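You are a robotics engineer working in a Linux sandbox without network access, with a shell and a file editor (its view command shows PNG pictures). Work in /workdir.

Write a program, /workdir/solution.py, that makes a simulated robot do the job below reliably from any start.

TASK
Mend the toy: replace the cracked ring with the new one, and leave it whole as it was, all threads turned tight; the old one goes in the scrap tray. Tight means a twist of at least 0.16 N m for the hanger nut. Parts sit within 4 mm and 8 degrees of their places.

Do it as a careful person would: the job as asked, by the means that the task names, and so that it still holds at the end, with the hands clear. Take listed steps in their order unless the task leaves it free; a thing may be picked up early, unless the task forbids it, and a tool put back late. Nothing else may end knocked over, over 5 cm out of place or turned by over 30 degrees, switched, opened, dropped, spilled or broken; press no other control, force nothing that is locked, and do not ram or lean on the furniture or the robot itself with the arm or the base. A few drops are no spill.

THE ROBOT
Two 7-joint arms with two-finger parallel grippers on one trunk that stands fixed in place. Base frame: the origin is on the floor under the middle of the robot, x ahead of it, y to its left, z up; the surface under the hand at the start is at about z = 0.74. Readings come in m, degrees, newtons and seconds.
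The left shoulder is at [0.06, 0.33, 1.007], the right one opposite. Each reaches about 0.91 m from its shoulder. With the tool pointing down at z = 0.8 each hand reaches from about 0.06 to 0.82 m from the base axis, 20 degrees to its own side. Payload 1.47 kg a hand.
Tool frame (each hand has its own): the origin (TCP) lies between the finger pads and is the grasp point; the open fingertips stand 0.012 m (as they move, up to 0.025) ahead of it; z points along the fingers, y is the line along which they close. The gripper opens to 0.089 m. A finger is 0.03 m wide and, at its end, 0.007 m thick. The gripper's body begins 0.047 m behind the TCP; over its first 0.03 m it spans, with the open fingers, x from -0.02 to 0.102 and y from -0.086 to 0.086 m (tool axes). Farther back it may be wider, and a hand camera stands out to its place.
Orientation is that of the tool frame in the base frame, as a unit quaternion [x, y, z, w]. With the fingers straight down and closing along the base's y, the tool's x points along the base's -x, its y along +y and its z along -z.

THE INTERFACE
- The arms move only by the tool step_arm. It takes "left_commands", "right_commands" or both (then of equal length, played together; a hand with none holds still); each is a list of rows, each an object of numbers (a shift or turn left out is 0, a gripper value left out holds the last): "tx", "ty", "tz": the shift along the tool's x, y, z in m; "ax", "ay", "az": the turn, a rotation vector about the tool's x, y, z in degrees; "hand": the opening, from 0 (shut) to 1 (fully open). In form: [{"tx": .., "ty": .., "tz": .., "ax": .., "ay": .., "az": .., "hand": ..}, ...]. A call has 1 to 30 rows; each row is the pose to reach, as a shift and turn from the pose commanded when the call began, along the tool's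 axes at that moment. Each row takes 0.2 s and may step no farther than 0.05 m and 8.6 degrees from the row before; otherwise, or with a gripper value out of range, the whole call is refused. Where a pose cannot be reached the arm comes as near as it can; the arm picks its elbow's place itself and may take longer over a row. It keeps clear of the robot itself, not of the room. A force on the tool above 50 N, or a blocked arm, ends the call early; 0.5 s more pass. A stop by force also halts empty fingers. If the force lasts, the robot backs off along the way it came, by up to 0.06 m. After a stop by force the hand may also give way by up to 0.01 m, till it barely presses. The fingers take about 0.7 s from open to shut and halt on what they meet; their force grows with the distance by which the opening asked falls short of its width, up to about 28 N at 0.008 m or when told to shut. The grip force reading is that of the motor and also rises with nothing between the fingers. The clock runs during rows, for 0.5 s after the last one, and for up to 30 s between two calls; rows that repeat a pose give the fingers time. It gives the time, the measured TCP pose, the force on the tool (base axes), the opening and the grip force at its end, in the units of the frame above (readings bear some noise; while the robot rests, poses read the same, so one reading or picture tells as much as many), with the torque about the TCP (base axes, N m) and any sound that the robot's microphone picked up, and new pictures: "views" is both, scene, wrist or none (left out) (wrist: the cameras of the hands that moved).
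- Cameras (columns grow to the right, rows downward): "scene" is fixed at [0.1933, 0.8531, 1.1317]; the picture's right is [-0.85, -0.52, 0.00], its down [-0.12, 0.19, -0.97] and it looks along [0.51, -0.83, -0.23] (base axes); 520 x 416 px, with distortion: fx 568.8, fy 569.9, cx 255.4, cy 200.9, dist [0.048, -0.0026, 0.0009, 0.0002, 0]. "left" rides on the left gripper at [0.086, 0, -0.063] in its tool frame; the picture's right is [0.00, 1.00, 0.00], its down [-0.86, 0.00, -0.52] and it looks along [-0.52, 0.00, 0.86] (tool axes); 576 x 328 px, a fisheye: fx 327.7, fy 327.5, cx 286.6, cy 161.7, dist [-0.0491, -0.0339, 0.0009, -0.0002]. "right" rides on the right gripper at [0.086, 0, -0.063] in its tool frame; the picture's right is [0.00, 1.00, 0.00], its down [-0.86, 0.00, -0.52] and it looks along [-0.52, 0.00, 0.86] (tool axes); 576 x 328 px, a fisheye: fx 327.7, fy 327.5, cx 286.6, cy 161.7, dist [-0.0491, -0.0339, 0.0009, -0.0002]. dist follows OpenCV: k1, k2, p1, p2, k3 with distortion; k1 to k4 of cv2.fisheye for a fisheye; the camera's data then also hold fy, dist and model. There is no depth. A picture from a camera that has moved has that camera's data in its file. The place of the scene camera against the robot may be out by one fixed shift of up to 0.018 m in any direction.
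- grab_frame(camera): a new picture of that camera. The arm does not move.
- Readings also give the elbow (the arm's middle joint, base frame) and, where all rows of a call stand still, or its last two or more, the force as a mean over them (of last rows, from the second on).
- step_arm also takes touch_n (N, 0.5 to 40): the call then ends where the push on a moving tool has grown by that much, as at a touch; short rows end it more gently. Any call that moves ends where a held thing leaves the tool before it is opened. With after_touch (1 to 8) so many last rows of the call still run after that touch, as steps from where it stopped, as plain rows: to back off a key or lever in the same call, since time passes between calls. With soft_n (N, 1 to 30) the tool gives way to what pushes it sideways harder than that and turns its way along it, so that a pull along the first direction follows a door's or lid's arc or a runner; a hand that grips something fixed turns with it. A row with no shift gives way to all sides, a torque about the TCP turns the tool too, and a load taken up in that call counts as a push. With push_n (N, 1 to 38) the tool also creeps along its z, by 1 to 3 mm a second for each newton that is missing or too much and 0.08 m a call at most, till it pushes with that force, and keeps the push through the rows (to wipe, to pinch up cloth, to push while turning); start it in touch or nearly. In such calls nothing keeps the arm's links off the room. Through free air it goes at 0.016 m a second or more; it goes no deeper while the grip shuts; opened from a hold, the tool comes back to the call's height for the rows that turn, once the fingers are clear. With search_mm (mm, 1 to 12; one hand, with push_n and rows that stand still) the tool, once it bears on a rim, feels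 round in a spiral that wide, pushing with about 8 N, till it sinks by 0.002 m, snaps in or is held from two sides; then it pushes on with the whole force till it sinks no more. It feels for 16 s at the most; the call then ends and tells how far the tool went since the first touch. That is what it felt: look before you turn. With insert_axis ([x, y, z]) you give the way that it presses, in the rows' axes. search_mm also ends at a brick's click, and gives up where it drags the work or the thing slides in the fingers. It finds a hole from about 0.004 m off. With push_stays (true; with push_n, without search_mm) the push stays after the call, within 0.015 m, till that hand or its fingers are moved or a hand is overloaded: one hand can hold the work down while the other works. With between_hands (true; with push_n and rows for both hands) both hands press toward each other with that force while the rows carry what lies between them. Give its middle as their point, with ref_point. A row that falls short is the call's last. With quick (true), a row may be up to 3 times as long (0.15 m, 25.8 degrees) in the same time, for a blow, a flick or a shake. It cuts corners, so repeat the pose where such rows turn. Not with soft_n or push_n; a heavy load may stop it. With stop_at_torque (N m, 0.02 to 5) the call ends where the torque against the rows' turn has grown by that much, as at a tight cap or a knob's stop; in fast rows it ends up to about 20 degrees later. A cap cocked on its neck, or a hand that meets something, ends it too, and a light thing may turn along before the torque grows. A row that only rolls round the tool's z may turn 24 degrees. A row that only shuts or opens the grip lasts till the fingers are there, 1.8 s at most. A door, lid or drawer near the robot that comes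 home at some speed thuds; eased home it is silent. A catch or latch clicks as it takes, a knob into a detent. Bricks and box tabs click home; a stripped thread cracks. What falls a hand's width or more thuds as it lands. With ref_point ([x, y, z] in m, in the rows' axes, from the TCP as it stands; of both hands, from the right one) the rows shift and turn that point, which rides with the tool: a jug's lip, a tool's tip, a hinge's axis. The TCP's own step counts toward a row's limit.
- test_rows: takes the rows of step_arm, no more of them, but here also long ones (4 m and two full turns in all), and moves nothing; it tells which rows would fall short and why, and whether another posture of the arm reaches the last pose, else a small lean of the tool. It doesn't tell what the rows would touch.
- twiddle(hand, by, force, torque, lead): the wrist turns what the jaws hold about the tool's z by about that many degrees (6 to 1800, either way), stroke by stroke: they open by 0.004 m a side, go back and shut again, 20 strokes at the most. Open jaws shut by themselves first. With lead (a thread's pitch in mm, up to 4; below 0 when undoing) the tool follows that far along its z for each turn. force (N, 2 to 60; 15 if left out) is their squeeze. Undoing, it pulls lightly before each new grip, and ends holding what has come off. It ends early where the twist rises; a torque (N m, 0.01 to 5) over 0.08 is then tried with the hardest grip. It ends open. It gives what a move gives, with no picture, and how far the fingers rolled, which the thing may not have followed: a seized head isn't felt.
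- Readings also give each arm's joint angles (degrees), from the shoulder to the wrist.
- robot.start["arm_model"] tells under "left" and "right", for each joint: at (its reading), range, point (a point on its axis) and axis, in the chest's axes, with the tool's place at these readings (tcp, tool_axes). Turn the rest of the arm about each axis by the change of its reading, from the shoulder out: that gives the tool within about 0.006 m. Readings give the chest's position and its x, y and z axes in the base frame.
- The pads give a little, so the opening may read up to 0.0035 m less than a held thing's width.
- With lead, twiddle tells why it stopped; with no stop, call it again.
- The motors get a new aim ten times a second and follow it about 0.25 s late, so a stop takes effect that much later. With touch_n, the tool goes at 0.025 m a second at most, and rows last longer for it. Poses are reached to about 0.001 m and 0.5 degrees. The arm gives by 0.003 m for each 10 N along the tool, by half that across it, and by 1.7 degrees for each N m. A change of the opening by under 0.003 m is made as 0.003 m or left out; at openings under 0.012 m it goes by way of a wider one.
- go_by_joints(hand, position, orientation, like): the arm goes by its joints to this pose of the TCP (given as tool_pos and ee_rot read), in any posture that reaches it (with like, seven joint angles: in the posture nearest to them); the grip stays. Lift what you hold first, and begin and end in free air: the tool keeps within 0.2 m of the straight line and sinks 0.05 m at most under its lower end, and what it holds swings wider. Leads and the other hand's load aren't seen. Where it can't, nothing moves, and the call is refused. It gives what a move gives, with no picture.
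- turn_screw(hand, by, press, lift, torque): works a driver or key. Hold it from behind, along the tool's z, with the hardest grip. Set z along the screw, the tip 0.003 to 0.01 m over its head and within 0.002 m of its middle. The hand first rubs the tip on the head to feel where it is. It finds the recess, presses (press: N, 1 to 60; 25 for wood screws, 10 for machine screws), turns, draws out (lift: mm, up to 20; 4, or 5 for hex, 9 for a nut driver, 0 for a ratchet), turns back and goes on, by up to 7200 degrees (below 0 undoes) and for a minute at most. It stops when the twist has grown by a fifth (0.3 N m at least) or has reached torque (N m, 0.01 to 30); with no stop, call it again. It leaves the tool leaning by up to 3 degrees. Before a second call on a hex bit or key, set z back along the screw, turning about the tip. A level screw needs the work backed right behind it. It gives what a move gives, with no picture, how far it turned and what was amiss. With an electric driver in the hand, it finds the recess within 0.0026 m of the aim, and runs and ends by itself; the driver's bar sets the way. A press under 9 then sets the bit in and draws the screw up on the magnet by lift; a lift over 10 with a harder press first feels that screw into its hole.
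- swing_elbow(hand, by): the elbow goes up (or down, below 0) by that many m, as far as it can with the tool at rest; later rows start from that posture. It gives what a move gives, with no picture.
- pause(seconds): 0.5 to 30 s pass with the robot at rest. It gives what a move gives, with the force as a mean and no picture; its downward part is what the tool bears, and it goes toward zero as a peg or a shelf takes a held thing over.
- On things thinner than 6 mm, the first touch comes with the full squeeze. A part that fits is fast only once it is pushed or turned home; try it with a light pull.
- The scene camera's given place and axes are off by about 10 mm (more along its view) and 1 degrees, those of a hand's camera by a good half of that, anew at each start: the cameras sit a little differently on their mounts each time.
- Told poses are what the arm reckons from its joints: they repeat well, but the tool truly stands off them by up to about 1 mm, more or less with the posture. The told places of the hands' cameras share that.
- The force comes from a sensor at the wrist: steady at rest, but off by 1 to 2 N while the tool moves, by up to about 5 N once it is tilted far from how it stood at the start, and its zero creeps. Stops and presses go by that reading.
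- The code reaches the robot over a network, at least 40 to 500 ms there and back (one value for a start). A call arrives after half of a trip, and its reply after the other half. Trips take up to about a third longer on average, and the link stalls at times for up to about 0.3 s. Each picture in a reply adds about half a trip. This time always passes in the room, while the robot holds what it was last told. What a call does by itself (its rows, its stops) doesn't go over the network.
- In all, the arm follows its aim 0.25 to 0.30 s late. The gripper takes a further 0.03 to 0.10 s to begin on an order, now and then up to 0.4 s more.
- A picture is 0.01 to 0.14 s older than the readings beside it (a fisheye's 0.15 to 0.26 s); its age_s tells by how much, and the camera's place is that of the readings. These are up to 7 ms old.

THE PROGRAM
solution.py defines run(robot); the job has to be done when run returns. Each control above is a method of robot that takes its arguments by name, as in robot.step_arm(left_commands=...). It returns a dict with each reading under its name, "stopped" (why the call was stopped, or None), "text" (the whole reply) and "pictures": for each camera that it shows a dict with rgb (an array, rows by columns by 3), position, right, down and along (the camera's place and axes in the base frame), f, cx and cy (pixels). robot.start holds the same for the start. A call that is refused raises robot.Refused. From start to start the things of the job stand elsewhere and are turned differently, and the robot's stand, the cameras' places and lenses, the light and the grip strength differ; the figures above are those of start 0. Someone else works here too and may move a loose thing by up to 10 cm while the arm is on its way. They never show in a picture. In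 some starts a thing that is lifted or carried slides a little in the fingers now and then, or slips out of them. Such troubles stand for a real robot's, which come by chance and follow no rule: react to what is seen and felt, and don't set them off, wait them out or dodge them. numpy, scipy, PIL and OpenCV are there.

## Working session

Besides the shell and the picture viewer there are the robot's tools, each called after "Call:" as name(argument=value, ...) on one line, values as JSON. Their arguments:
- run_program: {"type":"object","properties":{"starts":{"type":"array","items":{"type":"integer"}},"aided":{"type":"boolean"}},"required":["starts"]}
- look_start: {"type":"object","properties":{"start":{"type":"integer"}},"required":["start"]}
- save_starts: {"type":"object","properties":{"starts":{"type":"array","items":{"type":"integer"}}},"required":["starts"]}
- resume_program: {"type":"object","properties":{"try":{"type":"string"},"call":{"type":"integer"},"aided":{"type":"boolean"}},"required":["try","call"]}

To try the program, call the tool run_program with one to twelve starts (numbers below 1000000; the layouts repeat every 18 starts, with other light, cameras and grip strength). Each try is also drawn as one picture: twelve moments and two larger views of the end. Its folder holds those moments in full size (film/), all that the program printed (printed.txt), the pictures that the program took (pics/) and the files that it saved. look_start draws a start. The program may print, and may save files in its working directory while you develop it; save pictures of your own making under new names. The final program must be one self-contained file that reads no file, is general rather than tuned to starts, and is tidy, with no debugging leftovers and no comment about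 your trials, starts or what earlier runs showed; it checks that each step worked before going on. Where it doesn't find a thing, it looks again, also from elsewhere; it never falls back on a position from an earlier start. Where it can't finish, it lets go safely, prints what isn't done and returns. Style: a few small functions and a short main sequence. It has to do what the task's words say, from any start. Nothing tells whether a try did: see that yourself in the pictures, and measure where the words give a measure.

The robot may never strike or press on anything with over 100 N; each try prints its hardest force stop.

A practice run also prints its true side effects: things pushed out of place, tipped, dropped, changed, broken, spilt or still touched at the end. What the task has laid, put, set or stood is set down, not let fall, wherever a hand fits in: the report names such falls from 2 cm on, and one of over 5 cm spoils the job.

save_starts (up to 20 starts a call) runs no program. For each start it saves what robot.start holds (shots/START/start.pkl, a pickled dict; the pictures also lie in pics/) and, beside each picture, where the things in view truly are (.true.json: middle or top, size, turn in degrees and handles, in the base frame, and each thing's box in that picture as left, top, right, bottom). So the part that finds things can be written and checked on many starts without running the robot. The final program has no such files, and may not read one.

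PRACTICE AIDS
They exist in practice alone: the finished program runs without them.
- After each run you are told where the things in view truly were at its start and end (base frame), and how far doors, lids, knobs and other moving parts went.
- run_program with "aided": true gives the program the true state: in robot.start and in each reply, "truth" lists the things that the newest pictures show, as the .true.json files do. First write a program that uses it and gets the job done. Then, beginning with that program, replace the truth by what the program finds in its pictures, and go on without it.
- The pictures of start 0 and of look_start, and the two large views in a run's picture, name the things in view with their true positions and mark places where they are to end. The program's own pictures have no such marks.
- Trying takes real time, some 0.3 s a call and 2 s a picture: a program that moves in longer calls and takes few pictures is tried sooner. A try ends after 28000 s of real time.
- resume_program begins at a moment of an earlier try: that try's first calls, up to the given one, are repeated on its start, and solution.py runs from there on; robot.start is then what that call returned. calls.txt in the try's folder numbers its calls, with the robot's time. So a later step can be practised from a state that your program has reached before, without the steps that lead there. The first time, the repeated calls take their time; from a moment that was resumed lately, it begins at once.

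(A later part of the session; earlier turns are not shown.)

```bash
cd /workdir/src && cat c_things.py d_hand.py
```

```text
# ---------------------------------------------------------------- things

class Thing:
    """Something on the table: its convex shape, its colour, and the height at which it is gripped."""

    def __init__(self, name, colour, shape, grip=0.030, lobes=0, eye=0.0):
        self.name, self.colour, self.shape = name, colour, shape
        self.grip, self.lobes, self.eye = grip, lobes, eye
        self.radius = np.linalg.norm(shape[:, :2], axis=1).max()
        self.height = shape[:, 2].max()
        self.width = 2 * self.radius - 0.002
        self.pose = None

    def put(self, pose):
        self.pose = np.array(pose, dtype=float)

    def pieces(self):
        return [(self.shape, self.colour)]

    def probes(self):
        """Points that have the thing's colour from most sides."""
        return circle(0.55 * self.radius, self.height / 2, 8)

    def columns(self):
        """Upright cylinders that enclose it: x, y, radius, top."""
        return [(*self.pose[:2], self.radius, self.pose[2] + self.height + self.eye)]


class Toy(Thing):
    """The spindle with the parts that are on it."""

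    def __init__(self):
        super().__init__('toy', 'red', drum(0.048, 0, 0.006, 0.0015), grip=0.196)
        self.stack, self.width = [], 0.043

    def put(self, pose):
        super().put(pose)
        for i, part in enumerate(self.stack):
            part.put([*(self.pose[:3] + self.seat(i) * UP), 0 if part.pose is None else part.pose[3], 0, 0])

    def seat(self, count=None):
        """Height over the foot at which a part rests on so many others."""
        return HUB + sum(part.height for part in self.stack[:count])

    def pieces(self):
        parts = [(part.shape + self.seat(i) * UP, None if part.lobes else part.colour)
                 for i, part in enumerate(self.stack)]
        top = (drum(0.012, self.seat(), max(TIP, self.seat() + 0.028), 0), None)
        return [(self.shape, 'red'), (drum(0.024, 0.006, HUB, 0), 'red'), top] + parts

    def probes(self):
        return circle(0.038, 0.005, 12)

    def columns(self):
        sizes = [(self.radius, self.height), (0.028, self.seat()), (0.014, max(TIP, self.seat() + 0.028))]
        return [(*self.pose[:2], radius, TABLE + top) for radius, top in sizes]


def ring(name, colour):
    return Thing(name, colour, drum(0.0275, 0, 0.026, 0.002, 8), lobes=8)


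def lick(name, colour):
    return Thing(name, colour, drum(0.028, 0, 0.042, 0.002), grip=0.034)


def hanger_nut():
    shape = np.vstack([drum(0.0226, 0, 0.0145, 0, 12), circle(0.0185, 0.0195, 12)])
    return Thing('hanger nut', 'red', shape, grip=0.027, lobes=12, eye=0.028)


def scrap_tray():
    corners = [drum(0.010, 0, 0.029, 0, 16) + [x, y, 0] for x in (-0.053, 0.053) for y in (-0.043, 0.043)]
    return Thing('scrap tray', 'grey', np.vstack(corners), lobes=2)


def table_grid(cell):
    x, y = np.meshgrid(np.arange(0.25, 0.95, cell), np.arange(-0.40, 0.80, cell), indexing='ij')
    return np.stack([x, y, np.full_like(x, TABLE)], axis=-1)


def find(thing, views, margin):
    """Where on the table the views show the thing's colour standing free, and how clearly."""
    grid = table_grid(0.01)
    grid = (grid if margin is None else grid[margin > 0]).reshape(-1, 1, 3)
    around = grid + circle(thing.radius + 0.018, thing.height / 3, 12)
    grounds = ('wood',) if margin is None or thing.colour == 'grey' else ('wood', 'grey')
    score, count = 0, 1
    for view in views:
        inside = view.shows(thing.colour, grid + thing.probes())
        outside = np.nan_to_num(sum(view.shows(ground, around) for ground in grounds))
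        score = score + np.nan_to_num(inside).mean(1) * outside.mean(1)
        count = count + np.isfinite(inside).mean(1)
    score, grid = score / count, grid[:, 0]
    peak = np.linalg.norm(grid - grid[score.argmax()], axis=1) < 0.04
    return np.average(grid, axis=0, weights=peak * (score + 1e-3) ** 6), score.max()


# ---------------------------------------------------------------- hands

class Hand:
    """One arm with its gripper and its camera."""

    # Spheres that enclose the open hand: x, y, z in the tool frame, and the radius.
    BODY = np.array([(x, side * y, z, radius) for side in (-1, 1) for x, y, z, radius in (
        (0, 0.050, 0.002, 0.016), (0, 0.058, -0.03, 0.02), (0, 0.06, -0.065, 0.028),
        (0.082, 0.012, -0.07, 0.02), (0.045, 0, -0.09, 0.03), (0, 0.01, -0.12, 0.045),
        (0, 0, -0.18, 0.055), (0, 0, -0.25, 0.09))])

    def __init__(self, robot, side):
        self.robot, self.side = robot, side
        self.sign = 1 if side == 'left' else -1
        self.shoulder = np.add(robot.start['chest position'], robot.start['arm_model'][side]['point'][0])
        self.mount, self.calibrated = np.zeros(6), False
        self.load, self.hold, self.hold_pitch, self.pressing = None, None, None, False
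        self.read(robot.start)
        self.aim = (self.heading, UPRIGHT)
        view = View(robot.start['pictures'][side])
        table = np.vstack([[0.55, self.pos[1], 0] + circle(radius, TABLE) for radius in (0.04, 0.08, 0.12)])
        self.gains = WOOD_RGB / np.nanmedian(view.sample(view.project(table[None])), axis=(0, 1))

    def read(self, reply):
        self.pos = np.array(reply[f'{self.side}_tool_pos'])
        self.axes = Rotation.from_quat(reply[f'{self.side}_ee_rot']).as_matrix()
        self.width = reply[f'{self.side}_gripper_width']
        self.joints = reply[f'{self.side}_joint angles']
        self.force, self.torque = reply[f'{self.side}_contact_force'], reply[f'{self.side}_torque']
        middle = self.azimuth(self.pos) - 180  # of the headings that the wrist can roll to
        self.heading = middle + wrap(bearing(self.axes[:, 1]) - 90 - middle, 360)
        self.pitch = bearing([self.axes[:, 2] @ level(self.heading), -self.axes[2, 2]])

    def azimuth(self, point):
        return bearing(point[:2] - self.shoulder[:2])

    def stretch(self, point, heading, pitch):
        """Distance from the shoulder to the wrist."""
        return np.linalg.norm(point - 0.247 * attitude(heading, pitch)[:, 2] - self.shoulder)

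    def spheres(self, point, heading, pitch):
        return np.column_stack([point + self.BODY[:, :3] @ attitude(heading, pitch).T, self.BODY[:, 3]])

    def look(self):
        return View(self.robot.grab_frame(camera=self.side)['pictures'][self.side], self.mount, self.gains)

    def call(self, control, **arguments):
        """Run a control, see that the load is still there, and return why it stopped."""
        try:
            reply = control(**arguments)
        except self.robot.Refused as refusal:
            raise Trouble(f'the {self.side} arm refused: {refusal}')
        self.read(reply)
        stopped = reply['stopped'] or ''
        if self.load and (self.width < self.load.width - 0.008 or f'{self.side} hand): the held' in stopped):
            lost, self.load = self.load, None
            raise Trouble(f'the {lost.name} slipped from the fingers')
        if self.load:
            self.load.put(self.load_pose(self.pos, self.heading))
        return stopped

    def play(self, rows, **options):
        return self.call(self.robot.step_arm, **{f'{self.side}_commands': rows}, **options)

    def row(self, point, heading, pitch):
        turn = Rotation.from_matrix(self.axes.T @ attitude(heading, pitch)).as_rotvec(degrees=True)
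        values = np.append((point - self.pos) @ self.axes, turn)
        return dict(zip(('tx', 'ty', 'tz', 'ax', 'ay', 'az'), values.tolist()))

    def advance(self, goal, step, **options):
        """One call's worth of the straight way to the goal and the aim."""
        here, there = np.array([*self.pos, self.heading, self.pitch]), np.array([*goal, *self.aim])
        count = 1 + int(max(np.linalg.norm(goal - self.pos) / step, np.linalg.norm((there - here)[3:]) / 7))
        way = np.linspace(here, there, count + 1)[1:25]
        rows = [self.row(pose[:3], *pose[3:]) for pose in way]
        return self.play(rows + rows[-1:] * 2 * (count == len(way)), **options)

    def probe(self, goal, step, force):
        """Go straight toward the goal until the tool meets this force; tell whether it did."""
        for _ in range(3 + int(np.linalg.norm(goal - self.pos) / step / 20)):
            if self.advance(goal, step, touch_n=force):
                return True
            if np.linalg.norm(goal - self.pos) < 0.0025:
                return False
        raise Trouble(f'the {self.side} hand fell short')

    def glide(self, goal, step=0.005, force=5):
        """Go slowly to where there should be nothing in the way."""
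        if self.probe(goal, step, force):
            raise Trouble(f'the {self.side} hand met something')

    def move(self, goal, heading=None, pitch=None, step=0.03):
        """Go straight through free air."""
        self.aim = (self.aim[0] if heading is None else heading, pitch or self.aim[1])
        for _ in range(5):
            if self.advance(goal, step):
                raise Trouble(f'the {self.side} hand was stopped')
            turn = np.subtract(self.aim, (self.heading, self.pitch))
            if np.linalg.norm(goal - self.pos) < 0.0025 and np.linalg.norm(turn) < 1:
                return
        raise Trouble(f'the {self.side} hand fell short')

    def settle(self, goal):
        """Go to the goal as closely as the arm can."""
        for _ in range(3):
            self.move(goal)
            if apart(goal, self.pos) < 0.0004:
                return

    def open(self, width=0.089):
        self.load = None
        self.play([{'hand': min(1.0, width / 0.089)}] * 2)

    def grasp(self, thing):
        self.play([{'hand': 0.0}] * 3)
        if abs(self.width - thing.width) > 0.006:
            raise Trouble(f'the fingers did not close on the {thing.name}')
        self.take(thing)

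    def take(self, thing):
        """Note how the thing sits in the hand: ahead, aside, up, and its turn."""
        shift = Rotation.from_euler('z', -self.heading, degrees=True).apply(thing.pose[:3] - self.pos)
        self.load, self.hold = thing, np.append(shift, thing.pose[3] - self.heading)
        self.hold_pitch = self.aim[1]

    def load_pose(self, point, heading):
        shift = Rotation.from_euler('z', heading, degrees=True).apply(self.hold[:3])
        return np.array([*(point + shift), self.hold[3] + heading, 0, 0])

    def tool_for(self, place, heading):
        """Where the tool has to be for its load to stand at the place."""
        return place[:3] - self.load_pose(np.zeros(3), heading)[:3]

    def twiddle(self, **arguments):
        self.load = None
        stopped = self.call(self.robot.twiddle, hand=self.side, force=20, **arguments)
        self.aim = (self.heading, UPRIGHT)
        return stopped

    def rise(self, z=HIGH):
        if self.pos[2] < z - 0.003:
            self.move(at_height(self.pos, z), step=0.02)

    def home(self):
        return at_height(self.shoulder + [0.38, 0.06, 0], HIGH + 0.08)

    def unfold(self):
        """Take up, over the home place, a posture that leaves every joint room."""
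        heading = self.azimuth(self.home()) - 30
        orientation = Rotation.from_matrix(attitude(heading, UPRIGHT)).as_quat()
        self.call(self.robot.go_by_joints, hand=self.side, position=self.home().tolist(),
                  orientation=orientation.tolist(), like=[0, -10, 0, 115, 0, 75, 150 * self.sign])
        self.aim = (heading, UPRIGHT)

    def wound(self):
        """How far the elbow has swung round from its unfolded place, in degrees."""
        return max(abs(self.joints[2]), -90 * np.sign(self.joints[5]))

    def retire(self):
        """Go home above everything, and unfold there if the arm has wound itself up."""
        self.rise()
        with suppress(Trouble):
            self.move(self.home(), self.azimuth(self.home()) - 30, UPRIGHT)
        if self.wound() > 15 or apart(self.pos, self.home()) > 0.01:
            self.unfold()
```

```bash
cd /workdir/src && cat e_job.py
```

```text
# ---------------------------------------------------------------- the bench: what is where

class Bench:
    """What is known of the table and the things on it, and where the hands have room."""

    def __init__(self, robot):
        self.robot = robot
        self.hands = self.left, self.right = Hand(robot, 'left'), Hand(robot, 'right')
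        self.toy, self.tray = Toy(), scrap_tray()
        self.cracked, self.new = ring('cracked ring', 'pale'), ring('new ring', 'green')
        self.nut = hanger_nut()
        self.parts = [self.cracked, self.new, lick('pink lick', 'pink'), ring('yellow roller', 'yellow'),
                      lick('brown lick', 'brown'), self.nut]
        self.margin, self.fixtures = None, []
        self.order, self.yaws, self.toy_home = None, {}, None
        self.tight = False

    def loose(self):
        held = [hand.load for hand in self.hands]
        return [part for part in self.parts if part not in self.toy.stack + held]

    def in_tray(self, part):
        return part in self.loose() and apart(part.pose, self.tray.pose) < 0.055

    def toy_at_home(self):
        return self.toy_home is None or apart(self.toy.pose, self.toy_home) < 0.015

    def obstacles(self, hand, *but):
        things = [t for t in [self.toy, self.tray] + self.loose() if t not in but and t.pose is not None]
        columns = self.fixtures + [column for thing in things for column in thing.columns()]
        if self.right.pressing and hand is self.left:
            columns += [(x, y, r, z + r) for x, y, z, r in self.right.spheres(self.right.pos, *self.right.aim)]
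        return np.array(columns)

    def map_table(self, views):
        """Note where there is bare table, and take whatever stands behind that as in the way."""
        grid = table_grid(0.01)
        wood = np.array([view.shows('wood', grid) for view in views])
        bare = np.sum(wood > 0.6, axis=0) >= np.maximum(1, 0.3 * np.isfinite(wood).sum(0))
        for thing in [self.toy, self.tray] + self.loose():
            bare |= np.linalg.norm(grid[..., :2] - thing.pose[:2], axis=-1) < thing.radius + 0.015
        bare = ndimage.binary_fill_holes(ndimage.median_filter(bare, 5))
        self.margin = 0.01 * ndimage.distance_transform_edt(bare)
        depth = 0.01 * ndimage.distance_transform_edt(~bare)
        behind = np.maximum.accumulate(bare, axis=0) & ~bare & (depth < 0.12)
        grid[..., 2] += 2.5 * depth
        self.fixtures = [(x, y, 0.008, top) for x, y, top in grid[::2, ::2][behind[::2, ::2]]]

    def grip_heading(self, hand, pitch, point, but, wanted=None):
        """Cost and heading of the best way to have the tool at the point; wanted is (heading, period)."""
        columns = self.obstacles(hand, *but)
        columns = columns[np.linalg.norm(columns[:, :2] - point[:2], axis=1) < 0.35]
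        best = (np.inf, None)
        for turn in np.arange(-80, -13, 2) if pitch == TILTED else np.arange(-335, -14, 5):
            heading = hand.azimuth(point) + turn
            poses = [point, point - 0.02 * level(heading) * (pitch == TILTED), standoff(point, heading, pitch, self.toy in but)]
            longest = hand.stretch(at_height(point, HIGH), heading, pitch)
            cost = (min(-35 - turn, 90) / 50) ** 2 + (max(0, longest - 0.675) / 0.01) ** 2
            if wanted:
                cost += min(6, (wrap(heading - wanted[0], wanted[1]) / 3) ** 2)
            if cost < best[0] and longest < 0.71 and min(hand.stretch(p, heading, pitch) for p in poses) > 0.26:
                gap = min(clearance(hand.spheres(p, heading, pitch), columns) for p in poses)
                if gap > 0.004:
                    best = min(best, (cost + (max(0, 0.03 - gap) / 0.008) ** 2, heading))
        return best

    def heading_for(self, hand, pitch, point, but, wanted=None):
        cost, heading = self.grip_heading(hand, pitch, point, but, wanted)
        if heading is None:
            raise Trouble(f'the {hand.side} hand has no room at the {but[0].name}')
        return heading

    def spot_cost(self, thing, spot, grips):
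        """How badly a spot suits a thing that has to be gripped there in each of these ways."""
        return sum(self.grip_heading(hand, pitch, at_height(spot, TABLE + z), [thing])[0]
                   for hand, pitch, z in grips)

    def free_spot(self, thing, grips, near):
        """The best bare spot near a place, away from the other things and the ways to them."""
        spots = table_grid(0.01)[::2, ::2][self.margin[::2, ::2] > thing.radius + 0.045]
        costs = np.linalg.norm(spots[:, :2] - near[:2], axis=1) / 0.05
        for other in [self.toy, self.tray] + self.loose():
            if other is not thing:
                gaps = np.linalg.norm(spots[:, :2] - other.pose[:2], axis=1) - other.radius - thing.radius
                wanted = 0.12 if other in (self.toy, self.new) and thing is not self.toy else 0.07
                costs += np.where(gaps < 0.025, np.inf, (np.maximum(0, wanted - gaps) / 0.015) ** 2)
        best, chosen = np.inf, None
        for i in np.argsort(costs):
            if costs[i] < best:
                cost = costs[i] + self.spot_cost(thing, spots[i], grips)
                if cost < best:
                    best, chosen = cost, spots[i]
        if chosen is None:
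            raise Trouble(f'there is no free spot for the {thing.name}')
        return chosen


def clearance(spheres, columns):
    """The least gap between spheres (x, y, z, radius) and columns (x, y, radius, top)."""
    columns = np.reshape(columns, (-1, 4))
    aside = np.linalg.norm(spheres[:, None, :2] - columns[:, :2], axis=-1) - columns[:, 2]
    above = spheres[:, 2:3] - columns[:, 3]
    return np.min(np.hypot(np.maximum(aside, 0), np.maximum(above, 0)) - spheres[:, 3:], initial=1.0)


def standoff(point, heading, pitch, tall):
    """From where a hand has a last full look at what it is to grip at the point."""
    if pitch == TILTED:
        return at_height(point - (0.09 if tall else 0.04) * level(heading), LOW)
    return at_height(point, max(LOW, point[2] + 0.055))


# ---------------------------------------------------------------- looking

def locate(thing, views, leeway=0.02, any_turn=False, needed=0.4):
    """Refine a thing's pose in the views, which have to show it about where it was."""
    period = 360 / thing.lobes if thing.lobes else 0
    turns = np.arange(4) * period / 4 if any_turn and period else [0]
    leeway = [leeway, leeway, 0, period / (3 if any_turn else 30), 0, 0]
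    pose, support = best_fit(views, thing, leeway, turns)
    if support < needed:
        raise Trouble(f'the {thing.name} is not where it was')
    thing.put(pose)


def search(bench, thing, views):
    """Find a thing on the table, looking from more places for as long as it does not show."""
    for more in [None] + [(hand, turn) for turn in (-30, -100, -260) for hand in bench.hands]:
        if more:
            hand, turn = more
            point = hand.shoulder * [1, 0.4, 0] + [0.48, 0, HIGH + 0.05]
            hand.move(point, hand.azimuth(point) + turn, UPRIGHT)
            views.append(hand.look())
            hand.retire()
        place, score = find(thing, views, bench.margin)
        if score > 0.2:
            return thing.put([*place, 0 if thing.pose is None else thing.pose[3], 0, 0])
    raise Trouble(f'the {thing.name} is nowhere to be seen')


def seated(toy, part, views):
    """How clearly the views show the part's colour on the spindle, right above the known stack."""
    middle, seen = toy.pose[:3] + (toy.seat() + 0.5 * part.height) * UP, []
    for view in views:
        front = [0.9 * part.radius * level(bearing(view.eye - middle) + turn) for turn in (-30, -10, 10, 30)]
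        seen.append(view.shows(part.colour, middle + np.array([front])).mean())
    return np.median([value for value in seen if np.isfinite(value)] or [0])


def read_stack(bench, views):
    """Tell from the colours on the spindle which parts are on it."""
    toy = bench.toy
    toy.stack = []
    while bench.nut not in toy.stack:
        fitting = [part for part in bench.loose()
                   if (toy.seat() > SHOULDER if part is bench.nut else toy.seat() + part.height < TIP)]
        scores = [seated(toy, part, views) for part in fitting]
        if max(scores, default=0) < 0.4:
            break
        toy.stack.append(fitting[np.argmax(scores)])
    toy.put(toy.pose)


def calibrate(bench, hand):
    """Learn how the hand's camera sits from several views of the toy, which the left also places."""
    toy, views, first = bench.toy, [], hand is bench.left
    azimuth, distance = hand.azimuth(toy.pose), apart(toy.pose, hand.shoulder)
    hand.mount[:] = 0
    if first:
        above = at_height(hand.shoulder + min(distance, 0.66) * level(azimuth), HIGH)
        for turn in (-320, -230, -140, -50):
            hand.move(above, azimuth + turn, UPRIGHT)
            views.append(hand.look())
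        toy.put(fit(views, toy.pieces(), toy.pose, [0.02, 0.02, 0, 0, 0, 0], MOUNT_LEEWAY)[0])
    heading, back = azimuth - (45 if first else 20), max(0.11, distance - 0.72)
    for aside, z, pitch in ((0, HIGH, STEEP), (0, 0.90, TILTED), (0.05, LOW, TILTED), (-0.05, LOW, TILTED)):
        hand.move(at_height(toy.pose[:3] - back * level(heading) + aside * level(heading + 90), z), heading, pitch)
        views.append(hand.look())
    hand.retire()
    leeway = [0.02 * first] * 2 + [0] * 4
    toy.put(fit(views, toy.pieces(), toy.pose, leeway, MOUNT_LEEWAY)[0])
    if first:
        read_stack(bench, views[-4:])
    pose, support = fit(views, toy.pieces(), toy.pose, leeway, MOUNT_LEEWAY)
    toy.put(pose)
    supports = [fit([view], toy.pieces(), toy.pose, [0.002] * 2 + [0] * 4)[1] for view in views]
    if support < 0.55 or min(supports) < 0.4 or np.abs(hand.mount[:3]).max() > 0.03:
        hand.mount[:] = 0
        raise Trouble(f'the views of the {hand.side} camera do not agree')
    hand.calibrated = True
    return views


def survey(bench):
    """Take the hands out of the way and find everything afresh."""
    for hand in bench.hands:
        if hand.pressing:
            release_foot(bench)
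        if not hand.load:
            hand.open()
        hand.retire()
    scene = View(bench.robot.grab_frame(camera='scene')['pictures']['scene'])
    views = [hand.look() for hand in bench.hands] + [scene]
    bench.toy.stack = []
    search(bench, bench.toy, views)
    if bench.left.calibrated:
        locate(bench.toy, views[:1 + bench.right.calibrated], needed=0.3)
        read_stack(bench, views)
    for hand in bench.hands:
        if not hand.calibrated:
            views += [view for view in calibrate(bench, hand) if view.eye[2] > HIGH]
    for thing in [bench.tray] + bench.loose():
        search(bench, thing, views)
    if bench.margin is None:
        bench.map_table(views)
    if bench.order is None:
        bench.order = [bench.new if part is bench.cracked else part for part in bench.toy.stack]


def check_hold(hand):
    """See how the load really sits in the fingers, and return its tilt."""
    thing = hand.load
    leeway = [0.01, 0.01, 0.01, 4 if thing.lobes else 0, 6, 6]
    pose, support = best_fit([hand.look()], thing, leeway)
    if support < 0.3:
        return 0
    thing.put(pose)
    hand.take(thing)
    return np.hypot(*pose[4:])


# ---------------------------------------------------------------- picking and placing

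def travel(bench, hand, goal, heading, pitch):
    """Go over to the goal: an empty hand above everything, a load as low as there is room."""
    z, load = HIGH, hand.load
    if load and pitch == hand.aim[1]:
        columns = bench.obstacles(hand, load)
        way = np.linspace([*hand.pos, hand.heading, hand.pitch], [*goal, heading, pitch], 30)
        for z in np.append(np.arange(TABLE - hand.hold[2] + 0.012, HIGH, 0.02), HIGH):
            spheres = np.vstack([hand.spheres(at_height(p, z), *p[3:]) for p in way])
            rim = np.vstack([placed(circle(load.radius, 0, 12), hand.load_pose(at_height(p, z), p[3])) for p in way])
            if clearance(np.vstack([spheres, np.column_stack([rim, 0 * rim[:, 0]])]), columns) > 0.018:
                break
    step = 0.012 if load is bench.toy else 0.03
    if load or hand.pos[2] < z:
        hand.move(at_height(hand.pos, z), step=step)
    hand.move(at_height(goal, z), heading, pitch, step)
    if goal[2] < z - 0.003:
        hand.glide(goal)
    hand.rise(goal[2])


def reach_for(bench, hand, pitch, thing, height, short):
    """Bring the open fingers round a thing at a height over its foot, looking at each stage."""
    owner = bench.toy if thing in bench.toy.stack else thing
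    tall = owner is bench.toy

    def point():
        return thing.pose[:3] + height * UP - short * level(heading)

    heading = bench.heading_for(hand, pitch, thing.pose[:3] + height * UP, [owner])
    back = 0.10 if pitch == TILTED else 0.03 * (not tall)
    travel(bench, hand, at_height(point() - back * level(heading), HIGH), heading, max(pitch, STEEP))
    hand.open()
    view = hand.look()
    needed = 0.15 if bench.right.pressing and tall else 0.4
    locate(owner, [view], any_turn=True, needed=needed)
    if thing.lobes and tall and pitch == TILTED:
        locate(thing, [view], 0.001, any_turn=True)
    heading = bench.heading_for(hand, pitch, point(), [owner])
    travel(bench, hand, standoff(point(), heading, pitch, tall), heading, pitch)
    locate(owner, [hand.look()], needed=needed)
    if pitch == TILTED:
        hand.rise(point()[2])
        hand.glide(at_height(point(), hand.pos[2]))
    hand.glide(point())
    hand.settle(point())


def pick(bench, hand, pitch, thing):
    """Grip a thing and lift it free of the table or the spindle."""
    on_toy = thing in bench.toy.stack
    reach_for(bench, hand, pitch, thing, thing.grip, 0.003 if pitch == TILTED else 0)
    hand.grasp(thing)
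    if on_toy:
        bench.toy.stack.remove(thing)
        bench.yaws.setdefault(len(bench.toy.stack), thing.pose[3] - bench.toy.pose[3])
        hand.glide(at_height(hand.pos, TABLE + TIP + 0.008 + thing.grip), 0.004)
        hand.move(hand.pos - 0.09 * level(hand.heading))
    else:
        hand.move(hand.pos + 0.012 * UP, step=0.004)


def set_down(bench, hand, place, heading):
    """Lower the load at the place until it stands, let go and draw back."""
    thing = hand.load
    travel(bench, hand, hand.tool_for(place + 0.012 * UP, heading), heading, hand.hold_pitch)
    hand.probe(hand.pos - 0.03 * UP, 0.002, 2.5 + 2 * (thing is bench.toy))
    if not -0.012 < thing.pose[2] - place[2] < 0.008:
        raise Trouble(f'the {thing.name} did not come to stand')
    hand.open(hand.width + 0.012)
    thing.put([*thing.pose[:2], place[2], *thing.pose[3:]])
    hand.glide(at_height(hand.pos, max(LOW, hand.pos[2] + 0.05)))


def park(bench, hand, *grips):
    """Set the load down where this hand, and any other grips, can take it up again."""
    thing, pitch, toy = hand.load, hand.hold_pitch, bench.toy
    near = thing.pose if thing is toy else toy.pose[:3] - 0.15 * level(bench.left.azimuth(toy.pose) - 60)
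    spot = bench.free_spot(thing, [(hand, pitch, thing.grip), *grips], near)
    set_down(bench, hand, spot, bench.heading_for(hand, pitch, spot + thing.grip * UP, [thing]))


def pick_somehow(bench, thing, grips):
    """Pick a thing with the best of these hands and pitches."""
    hand, pitch = min(grips, key=lambda grip: bench.spot_cost(thing, thing.pose, [(*grip, thing.grip)]))
    for other in bench.hands:
        if (other is not hand or hand.wound() > 30) and not other.pressing:
            other.retire()
    pick(bench, hand, pitch, thing)
    return hand


def fetch(bench, hand, pitch, part):
    """Pick a part in this way, after moving it to a better spot if there is no room for that."""
    if part in bench.loose() and bench.spot_cost(part, part.pose, [(hand, pitch, part.grip)]) > 8:
        helper = pick_somehow(bench, part, [(h, p) for h in bench.hands for p in (UPRIGHT, TILTED) if not h.pressing])
        park(bench, helper, (hand, pitch, part.grip))
    pick_somehow(bench, part, [(hand, pitch)])


def feel_down(hand, centre, bottom, step, radii):
    """Lower the load's underside to a height, trying round the centre where it is held up."""
    shifts = [np.zeros(3)] + [shift for radius in radii for shift in circle(radius, 0, 6 + int(800 * radius))]
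    for i, shift in enumerate(shifts):
        goal = hand.tool_for(at_height(centre + shift, bottom), hand.aim[0])
        if i:
            hand.move(hand.pos + 0.003 * UP)
            hand.settle(at_height(goal, hand.pos[2]))
        if not hand.probe(goal, step, 2.5) or hand.pos[2] < goal[2] + 0.002:
            return centre + shift
    raise Trouble(f'the {hand.load.name} does not go onto the spindle')


def bring_over_tip(bench, hand, heading, pitch):
    """Hold the load just above the spindle's tip, with its hole on the axis."""
    toy, thing = bench.toy, hand.load

    def over_tip(gap):
        return hand.tool_for(toy.pose[:3] + (TIP + gap) * UP, heading)

    travel(bench, hand, standoff(over_tip(0.01), heading, pitch, True) if pitch == TILTED else over_tip(0.025), heading, pitch)
    locate(toy, [hand.look()], needed=0.15 if bench.right.pressing else 0.4)
    check_hold(hand)
    hand.rise(over_tip(0.012)[2])
    hand.move(over_tip(0.012))
    if check_hold(hand) > 3.5 or hand.hold[2] > 0.002 - thing.grip or np.linalg.norm(hand.hold[:2]) > 0.012:
        raise Trouble(f'the {thing.name} has shifted in the fingers')
    hand.settle(over_tip(0.004))


# ---------------------------------------------------------------- the steps of the job

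def toy_grips(bench):
    return [(bench.left, UPRIGHT, bench.toy.grip), (bench.left, TILTED, 0.06), (bench.right, TILTED, 0.032)]


def lift_toy(bench):
    return pick_somehow(bench, bench.toy, [(bench.left, UPRIGHT), (bench.left, TILTED), (bench.right, TILTED)])


def make_room(bench):
    """Stand the toy where both hands can work on it, unless it does already."""
    if bench.spot_cost(bench.toy, bench.toy.pose, toy_grips(bench)) > 9:
        if bench.toy_home is None:
            bench.toy_home = bench.toy.pose[:3]
        park(bench, lift_toy(bench), *toy_grips(bench))


def put_toy_back(bench):
    toy = bench.toy
    if not bench.toy_at_home():
        hand = lift_toy(bench)
        point = bench.toy_home + toy.grip * UP
        set_down(bench, hand, bench.toy_home, bench.heading_for(hand, hand.aim[1], point, [toy], (-hand.hold[3], 360)))


def hold_foot(bench):
    """Press the toy's foot onto the table with the right fingertips, one each side of the hub."""
    hand = bench.right
    if hand.pressing:
        return
    bench.left.retire()
    hand.retire()
    reach_for(bench, hand, TILTED, bench.toy, 0.037, 0.022)
    hand.open(0.064)
    if not hand.probe(hand.pos - 0.015 * UP, 0.003, 3):
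        raise Trouble('the fingers did not find the foot of the toy')
    hand.play([{}] * 15, push_n=20, push_stays=True, insert_axis=(-UP @ hand.axes).tolist())
    if hand.force[2] < 15:
        raise Trouble('the foot of the toy is not held')
    hand.pressing = True


def release_foot(bench):
    hand = bench.right
    hand.pressing = False
    hand.play([hand.row(hand.pos + 0.004 * i * UP, hand.heading, hand.pitch) for i in range(1, 6)])
    hand.open()
    hand.move(at_height(hand.pos - 0.07 * level(hand.heading), LOW))
    hand.retire()


def undo_nut(bench):
    hand, nut = bench.left, bench.nut
    hold_foot(bench)
    reach_for(bench, hand, UPRIGHT, nut, nut.grip, 0)
    bench.tight = False
    if not any('come off' in hand.twiddle(by=-900, torque=0.8, lead=-1.5) for _ in range(3)):
        raise Trouble('the nut does not come off')
    nut.put([*(hand.pos - (nut.grip + 0.003) * UP), hand.heading + 15, 0, 0])
    hand.grasp(nut)
    bench.toy.stack.remove(nut)
    hand.glide(hand.pos + 0.025 * UP, 0.003)
    check_hold(hand)
    park(bench, hand)
    hand.retire()
    release_foot(bench)


def scrap(bench):
    """Lay the cracked ring in the middle of the tray."""
    hand, old, tray = bench.right, bench.cracked, bench.tray
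    fetch(bench, hand, TILTED, old)
    for back, z in ((0.15, 0.88), (0.10, LOW)):
        point = tray.pose[:3] + (0.004 + old.grip) * UP
        heading = bench.heading_for(hand, TILTED, point, [tray], (tray.pose[3], 90))
        travel(bench, hand, at_height(point - back * level(heading), z), heading, TILTED)
        locate(tray, [hand.look()], any_turn=True, needed=0.3)
    check_hold(hand)
    set_down(bench, hand, tray.pose[:3] + 0.004 * UP, heading)


def put_on(bench, part):
    """Slide a part down the spindle, turned as it was, and leave it on its seat."""
    hand, toy = bench.left, bench.toy
    fetch(bench, hand, TILTED, part)
    seat = TABLE + toy.seat()
    wanted = (bench.yaws.get(len(toy.stack), 0) + toy.pose[3] - hand.hold[3], 360 / (part.lobes or 1))
    heading = bench.heading_for(hand, TILTED, at_height(toy.pose, seat + part.grip), [toy], wanted)
    bring_over_tip(bench, hand, heading, TILTED)
    centre = feel_down(hand, toy.pose[:3], TABLE + TIP - 0.006, 0.002, (0.0025, 0.005))
    centre = feel_down(hand, centre, TABLE + SHOULDER - 0.007, 0.002, (0.0012, 0.0024))
    centre = feel_down(hand, centre, seat + 0.006, 0.004, (0.001,))
    hand.probe(hand.pos - 0.014 * UP, 0.002, 2.5)
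    hand.open()
    hand.rise(max(LOW, hand.pos[2] + 0.005))
    hand.move(hand.pos - 0.10 * level(heading))
    if seated(toy, part, [hand.look()]) < 0.4:
        raise Trouble(f'the {part.name} is not on its seat')
    toy.stack.append(part)


def start_nut(bench):
    """Set the nut on the thread, far enough down to be turned on."""
    hand, toy, nut = bench.left, bench.toy, bench.nut
    fetch(bench, hand, UPRIGHT, nut)
    heading = bench.heading_for(hand, UPRIGHT, toy.pose[:3] + (TIP + nut.grip) * UP, [toy])
    bring_over_tip(bench, hand, heading, UPRIGHT)
    hand.probe(hand.pos - 0.02 * UP, 0.0015, 3)
    if nut.pose[2] > TABLE + TIP - 0.003:
        hand.play([{}] * 5, push_n=8, search_mm=4)
    if not -0.010 < nut.pose[2] - TABLE - TIP < -0.003:
        raise Trouble('the nut does not find the thread')
    toy.stack.append(nut)


def tighten_nut(bench):
    hand, nut = bench.left, bench.nut
    hold_foot(bench)
    if nut in bench.toy.stack:
        reach_for(bench, hand, UPRIGHT, nut, nut.grip + 0.007, 0)
    else:
        start_nut(bench)
    if not any('twist' in hand.twiddle(by=720, torque=0.25, lead=1.5) for _ in range(4)):
        raise Trouble('the nut does not get tight')
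    hand.play([{'hand': 0.0}] * 3)
    hand.play([{'az': turn} for turn in (1, 2, 3, 4, 4, 4)])
    twist = hand.torque[2]
    hand.open()
    hand.rise()
    hand.retire()
    release_foot(bench)
    if twist < 0.2:
        raise Trouble(f'the nut holds only {twist:.2f} N m')
    bench.tight = True


def undone(bench):
    """What is still missing, by the latest look."""
    checks = {'the cracked ring is not in the tray': bench.order and bench.in_tray(bench.cracked),
              'the toy is not whole': bench.toy.stack == bench.order, 'the nut is not tight': bench.tight,
              'the toy is not back in its place': bench.toy_at_home()}
    return [text for text, passed in checks.items() if not passed]


def mend(bench):
    """Do whatever is left of the job."""
    toy = bench.toy
    for hand in bench.hands:
        if hand.load:
            park(bench, hand)
    if not bench.tight:
        make_room(bench)
    while toy.stack != bench.order[:len(toy.stack)]:
        top = toy.stack[-1]
        if top is bench.nut:
            undo_nut(bench)
        elif top is bench.cracked:
            scrap(bench)
        else:
            fetch(bench, bench.left, TILTED, top)
            park(bench, bench.left)
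    if not bench.in_tray(bench.cracked):
        scrap(bench)
    for part in bench.order[len(toy.stack):-1]:
        put_on(bench, part)
    if not bench.tight:
        tighten_nut(bench)
    put_toy_back(bench)


def run(robot):
    bench = Bench(robot)
    bench.right.unfold()
    bench.left.unfold()
    for _ in range(8):
        try:
            survey(bench)
            if not undone(bench):
                print('The toy is mended.')
                return
            mend(bench)
        except Trouble as trouble:
            print(f'Looking again: {trouble}.')
    print('Not done:', '; '.join(undone(bench)))
```

```bash
cd /workdir/src && cat z_log.py; cat ../dev/lg.sh; cat ../dev/show.py; ls ../dev ../runs
```

```text
# ---- development logging
import pickle as _pk, functools as _ft, traceback as _tb
_LOG = open('log.txt', 'w'); _S = dict(t=0, n=0, truth={}, depth=0, bench=None); _PICS = []
_NAMES = {'toy': 'toy spindle', 'new ring': 'ring', 'pink lick': 'pink salt lick', 'brown lick': 'brown molasses lick'}
def _say(*a):
    print(f"{_S['n']:4d} {_S['t']:6.1f}", ' ' * _S['depth'], *a, file=_LOG, flush=True)
def _r(v, k=1): return np.round(np.asarray(v, float), k).tolist()
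def _vs(thing):
    t = _S['truth'].get(_NAMES.get(thing.name, thing.name))
    if not t or thing.pose is None: return ''
    z = t['foot_top_z'][0]
    return f"err {_r((thing.pose[:3] - [*t['centre'][:2], z]) * 1000)} yaw {wrap(thing.pose[3] - t['yaw'], 360 / (thing.lobes or 1)):.0f} true yaw {t['yaw']} tilt {t['tilt']}"
class _Robot:
    def __init__(s, r): s.r = r; s.start = r.start; s.Refused = r.Refused
    def __getattr__(s, k):
        f = getattr(s.r, k)
        def g(**kw):
            rep = f(**kw); _S['n'] += 1; _S['t'] = rep.get('time_s', _S['t'])
            if k == 'grab_frame':
                _S['truth'] = {t['name']: t for t in rep.get('truth') or []}
                b = _S['bench']; h = {'left': b.left, 'right': b.right}.get(kw['camera'])
                _PICS.append(dict(n=_S['n'], cam=kw['camera'], pic=rep['pictures'][kw['camera']], truth=_S['truth'], stack=[p.name for p in b.toy.stack],
                                  poses={t.name: None if t.pose is None else t.pose.copy() for t in b.parts + [b.toy, b.tray]},
                                  hand=h and dict(pos=h.pos, heading=h.heading, pitch=h.pitch, width=h.width, mount=h.mount.copy(), gains=h.gains, load=h.load and h.load.name)))
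            elif rep.get('stopped') or k != 'step_arm' or 'push_n' in kw:
                side = kw.get('hand') or ('left' if 'left_commands' in kw else 'right')
                _say('*', k, side, (rep.get('stopped') or '')[:95], _r(rep[side + '_tool_pos'], 4), rep[side + '_contact_force'], rep[side + '_gripper_width'], rep.get('fingers rolled', ''), rep.get('strokes', ''))
            if k != 'grab_frame':
                _S['rep'] = rep
                for t in rep.get('truth') or []:
                    if 'centre' not in t: continue
                    s = (t['centre'], t['yaw'], t['tilt']); o = _S.setdefault('last', {}).get(t['name'])
                    held = [_NAMES.get(h.load.name, h.load.name) for h in _S['bench'].hands if h.load]
                    if o and t['name'] not in held and (np.abs(np.subtract(o[0], s[0])).max() > 0.0025 or abs(wrap(o[1] - s[1], 360)) > 3 or abs(o[2] - s[2]) > 2):
                        if t['name'] in ('toy spindle', 'scrap tray') or t['name'] not in [_NAMES.get(p.name, p.name) for p in _S['bench'].toy.stack]: _say('~', t['name'], o, '->', s)
                        _S['last'][t['name']] = s
                    if not o or t['name'] in held: _S['last'][t['name']] = s
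                if rep.get('sound') or 'thud' in rep.get('text', '') or 'sound' in rep.get('text', ''): _say('SOUND', [l for l in rep['text'].split('\n') if 'sound' in l or 'thud' in l])
            return rep
        return g
def _nm(a):
    if isinstance(a, (Thing,)): return a.name
    if isinstance(a, Hand): return a.side
    if isinstance(a, np.ndarray) and a.size < 7: return str(_r(a, 4))
    if isinstance(a, (int, float, np.floating, np.integer)): return f'{a:.4g}'
    return None
def _trace(name, after=None):
    f = globals()[name]
    @_ft.wraps(f)
    def g(*a, **k):
        if not after: _say(name, *[x for x in map(_nm, a) if x])
        _S['depth'] += 1
        try: r = f(*a, **k)
        except Trouble as e:
            if not hasattr(e, 'told'): e.told = 1; _say('TROUBLE', name, e, 'support', _S.get('sup'), [_r(_S['rep'][s + '_joint angles'], 0) for s in ('left', 'right')])
            raise
        finally: _S['depth'] -= 1
        if after: after(r, *a)
        return r
    globals()[name] = g
def _fit(r, *a): _S['sup'] = (_S.get('sup', [])[-3:] + [round(float(r[1]), 2)]); _S['fit'] = r[0]
_trace('fit', _fit); _trace('best_fit', _fit)
_trace('find', lambda r, t, *a: _say('find', t.name, _r(r[0][:2], 3), round(float(r[1]), 2)))
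_trace('locate', lambda r, t, *a: _say('locate', t.name, _r(t.pose[:2], 4), _S['sup'][-1], _vs(t)))
_trace('check_hold', lambda r, h: _say('hold', h.load.name, _r(h.hold[:3] * 1000), 'tilt', _r(_S['fit'][4:]), 'w', h.width, _S['sup'][-1], _vs(h.load)))
_trace('read_stack', lambda r, b, v: _say('stack', [p.colour for p in b.toy.stack]))
_trace('calibrate', lambda r, b, h: _say('calibrated', h.side, _r(h.mount[:3] * 1000), _r(np.degrees(h.mount[3:]), 2), _S['sup'], _vs(b.toy)))
_trace('travel', lambda r, b, h, *a: _say('travel', h.side[0], _r(h.pos, 3), round(h.heading), round(h.pitch), [round(j) for j in h.joints]))
for _n in 'survey reach_for pick set_down park feel_down bring_over_tip make_room put_toy_back hold_foot release_foot undo_nut scrap put_on start_nut tighten_nut mend'.split(): _trace(_n)
_init = Bench.__init__
def _init2(s, r): _init(s, r); _S['bench'] = s
Bench.__init__ = _init2
_run = run
def run(robot):
    try: _run(_Robot(robot))
    except Exception: _say(_tb.format_exc()); print(_tb.format_exc()[-600:])
    finally:
        b = _S['bench']; _pk.dump(dict(pics=_PICS, margin=b.margin, fixtures=b.fixtures), open('log.pkl', 'wb'))
#!/bin/bash
# usage: lg.sh RUN_startS [grep -v pattern]
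grep -v -E "${2:-travel|reach_for|find }" /workdir/runs/$1/log.txt | sed 's/stopped in row/row/; s/the force on the tool changed by as much as was asked; the comm[a-z ]*/touch /; s/; the commanded pose[a-z ]*/ /; s/ (\(left\|right\) hand)//; s/true yaw/ty/; s/  */ /g' | cut -c1-${3:-190}
from v import *
import pickle, sys, glob
from PIL import Image
class R: 
    start=pickle.load(open('/workdir/shots/0/start.pkl','rb'))
def load(run):
    d=glob.glob(f'/workdir/runs/{run}*')[0]; L=pickle.load(open(d+'/log.pkl','rb')); return L
def bench_at(e):
    b=Bench(R); T={t.name:t for t in b.parts+[b.toy,b.tray]}
    b.toy.stack=[T[n] for n in e['stack']]
    for n,p in e['poses'].items(): T[n].pose=p
    return b,T
def view_of(L,e,mount=None):
    if e['cam']=='scene': return View(e['pic'],np.zeros(6))
    last=[x for x in L['pics'] if x['cam']==e['cam']][-1]
    first=[x for x in L['pics'] if x['cam']==e['cam']][0]; v=View(first['pic']); t=np.vstack([[0.55,first['hand']['pos'][1]*0.6,0]+circle(r,TABLE) for r in (0.04,0.08,0.12)])
    gains=e['hand'].get('gains', WOOD_RGB/np.nanmedian(v.sample(v.project(t[None])),axis=(0,1)))
    return View(e['pic'],last['hand']['mount'].copy() if mount is None else mount,gains)
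def draw(view,items,zoom=1):
    im=cv2.resize(view.picture['rgb'],None,fx=zoom,fy=zoom,interpolation=cv2.INTER_CUBIC)
    pt=lambda q: tuple(np.round(q*zoom+(zoom-1)/2).astype(int))
    for pieces,pose in items:
        for rim,found,n in view.edges(pieces,pose,3):
            for q,f in zip(view.project(placed(rim,pose)),found):
                ok=np.isfinite(f[0]) and np.linalg.norm(f-q)<1.2
                cv2.circle(im,pt(q),1 if zoom>1 else 0,(0,255,255) if ok else (255,0,255),-1)
    return im
def sheet(ims,cols,out='/workdir/my/z.png'):
    h=max(i.shape[0] for i in ims); w=max(i.shape[1] for i in ims)
    ims=[np.pad(i,((0,h-i.shape[0]),(0,w-i.shape[1]),(0,0))) for i in ims]; ims+= [ims[0]*0]*(-len(ims)%cols)
    Image.fromarray(np.vstack([np.hstack(ims[i:i+cols]) for i in range(0,len(ims),cols)])).save(out)
if __name__=='__main__':
    L=load(sys.argv[1]); ns=list(map(int,sys.argv[2:])); ims=[]
    for e in L['pics']:
        if e['n'] in ns:
            im=e['pic']['rgb'].copy(); cv2.putText(im,str(e['n']),(5,20),0,0.7,(255,0,255),2); ims.append(im)
    if not ns: print([(e['n'],e['cam'][0]) for e in L['pics']])
    else: sheet(ims,3)
../dev:
cam.py
e1.py
e2.py
e3.py
e4.py
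e5.py
e6.py
e7.py
e8.py
e9.py
kin.py
last.sh
lg.sh
lib0.py
lib1.py
show.py
shp.py
t1.py
t10.py
t11.py
t12.py
t13.py
t14.py
t2.py
t3.py
t4.py
t5.py
t6.py
t7.py
t8.py
t9.py
v.py
vis.py

../runs:
002_start0
003_start17
004_start7
005_start17
006_start17
007_start11
007_start12
007_start2
007_start3
008_start17
009_start17
010_start17
012_start0
013_start0
014_start0
014_start4
015_start0
015_start16
016_start38
016_start41
016_start45
016_start47
016_start48
016_start53
017_start47
018_start38
018_start47
```

```bash
cd /workdir/dev && ./lg.sh 016_start45 | sed -n 1,60p; python3 show.py 016_start45 57 60; ls ../runs/016_start45; cat ../runs/016_start45/printed.txt | head -20
```

```text
 1 2.4 * go_by_joints right [0.4399, -0.2698, 1.0796] [-0.1, -0.4, 0.1] 0.0888 
 2 9.2 * go_by_joints left [0.44, 0.3899, 1.0803] [-0.1, -0.2, 0.3] 0.0888 
 2 9.2 survey
 28 56.2 stack ['pale', 'pink', 'yellow', 'brown', 'red']
 28 56.2 calibrated left [1.0, -2.3, -4.1] [-0.37, -0.07, -0.17] [0.83, 0.85, 0.81, 0.79] err [1.0, -0.0, 0.0] yaw 116 ty -116.0 tilt 0
 38 77.7 calibrated right [0.1, 3.3, 7.5] [0.24, -0.16, 0.1] [0.78, 0.78, 0.75, 0.75] err [1.0, -0.0, 0.0] yaw 116 ty -116.0 tilt 0
 38 77.7 mend
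 38 77.7 make_room
 38 77.7 undo_nut
 38 77.7 hold_foot
 43 88.8 locate toy [0.6247, 0.2784] 0.68 err [1.7, 0.4, 0.0] yaw 116 ty -116.0 tilt 0
 48 101.4 locate toy [0.6235, 0.2776] 0.79 err [0.5, -0.4, 0.0] yaw 116 ty -116.0 tilt 0
 53 115.6 * step_arm right row 3: touch [0.6041, 0.2676, 0.7726] [0.2, -0.2, 0.7] 0.064 
 54 120.0 * step_arm right [0.6078, 0.2716, 0.7722] [-0.7, -3.3, 20.9] 0.064 
 54 120.0 ~ toy spindle ([0.623, 0.278, 0.829], -116.0, 0) -> ([0.625, 0.284, 0.829], -115.0, 0)
 57 124.2 locate toy [0.6363, 0.2794] 0.16 err [11.3, -4.6, 0.0] yaw 115 ty -115.0 tilt 0
 60 128.1 locate toy [0.6303, 0.2807] 0.27 err [5.3, -3.3, 0.0] yaw 115 ty -115.0 tilt 0
 64 198.5 * twiddle left [0.6257, 0.285, 0.9369] [0.2, -0.2, 0.2] 0.0648 -710.0 5
 65 271.1 * twiddle left it has come off its thread and is still held [0.6256, 0.285, 0.9471] [0.1, -0.1, -0.2] 0.0436 -900.0 6
 68 275.5 hold hanger nut [2.4, -0.9, -31.9] tilt [-0.9, 0.9] w 0.0436 0.79 err [2.3, -1.7, -1.1] yaw -1 ty 52.0 tilt 1
 68 275.5 park left
 68 275.5 set_down left [0.57, 0.46, 0.74] -20.69
 73 293.2 * step_arm left row 10: touch [0.5681, 0.4614, 0.7703] [0.1, 0.0, -0.3] 0.0436 
 78 305.8 * go_by_joints left [0.4396, 0.3898, 1.0801] [-0.1, 0.1, 0.1] 0.0555 
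 78 305.8 release_foot
 84 320.6 * go_by_joints right [0.4395, -0.2702, 1.08] [0.2, -0.6, 0.2] 0.0888 
 85 322.0 pick left 46 brown lick
 88 326.0 locate toy [0.6263, 0.282] 0.87 err [2.3, -1.0, 0.0] yaw 114 ty -114.0 tilt 0
 93 338.1 locate toy [0.6258, 0.2828] 0.77 err [1.8, -0.2, 0.0] yaw 114 ty -114.0 tilt 0
 100 356.5 park left
 100 356.5 set_down left [0.47, 0.4, 0.74] -26.3
 104 365.5 * step_arm left row 9: touch [0.4675, 0.4011, 0.7743] [0.0, -0.3, 0.3] 0.0545 
 107 372.7 pick left 46 yellow roller
 111 378.6 locate toy [0.6267, 0.2817] 0.84 err [2.7, -1.3, 0.0] yaw 114 ty -114.0 tilt 0
 111 378.6 locate yellow roller [0.6256, 0.2824] 0.69 err [0.6, -0.6, 0.0] yaw 1 ty -114.0 tilt 0
 116 390.8 locate toy [0.6257, 0.2826] 0.79 err [1.7, -0.4, 0.0] yaw 114 ty -114.0 tilt 0
 124 411.5 park left
 124 411.5 set_down left [0.47, 0.52, 0.74] -17.14
 128 422.6 * step_arm left row 9: touch [0.4672, 0.5215, 0.7698] [0.3, 0.1, 0.4] 0.0536 
 131 430.1 pick left 46 pink lick
 135 436.5 locate toy [0.6268, 0.2817] 0.88 err [2.8, -1.3, 0.0] yaw 115 ty -115.0 tilt 0
 139 447.3 locate toy [0.6257, 0.2828] 0.77 err [1.7, -0.2, 0.0] yaw 115 ty -115.0 tilt 0
 148 471.3 park left
 148 471.3 set_down left [0.59, 0.58, 0.74] -14.75
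 152 482.9 * step_arm left row 9: touch [0.5873, 0.5808, 0.7745] [0.5, 0.3, -0.1] 0.0545 
 154 488.7 scrap
 156 494.6 pick right 46 cracked ring
 159 500.6 locate toy [0.6259, 0.2832] 0.85 err [1.9, 0.2, 0.0] yaw 115 ty -115.0 tilt 0
 159 500.6 locate cracked ring [0.6246, 0.2816] 0.82 err [-0.4, -1.4, 0.0] yaw 3 ty -114.0 tilt 0
 164 512.9 locate toy [0.6252, 0.2837] 0.77 err [1.2, 0.7, 0.0] yaw 115 ty -115.0 tilt 0
 175 544.5 locate scrap tray [0.5459, -0.0337] 0.53 err [0.9, -2.7, 0.0] yaw 1 ty 76.0 tilt 0
 179 550.0 locate scrap tray [0.5499, -0.0349] 0.39 err [4.9, -3.9, 0.0] yaw 2 ty 76.0 tilt 0
 180 550.0 hold cracked ring [4.0, -0.8, -28.8] tilt [0.2, -0.4] w 0.0528 0.78 err [1.6, -1.0, 1.2] yaw 4 ty -160.0 tilt 0
 180 550.0 set_down right [0.5499, -0.0349, 0.744] -12.63
 184 559.9 * step_arm right row 9: touch [0.5466, -0.0333, 0.7741] [0.2, -0.7, 0.5] 0.0528 
 186 565.6 put_on new ring
 189 573.8 * go_by_joints right [0.4395, -0.2703, 1.0799] [0.2, -0.6, 0.2] 0.0652 
 189 573.8 pick left 46 new ring
 192 578.3 locate new ring [0.5725, 0.1405] 0.92 err [0.5, -0.5, 0.0] yaw -1 ty -159.0 tilt 0
 196 588.8 locate new ring [0.5735, 0.1401] 0.79 err [1.5, -0.9, 0.0] yaw -1 ty -159.0 tilt 0
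calls.txt
film
film.png
log.pkl
log.txt
pics
printed.txt
solution.py
The toy is mended.
```

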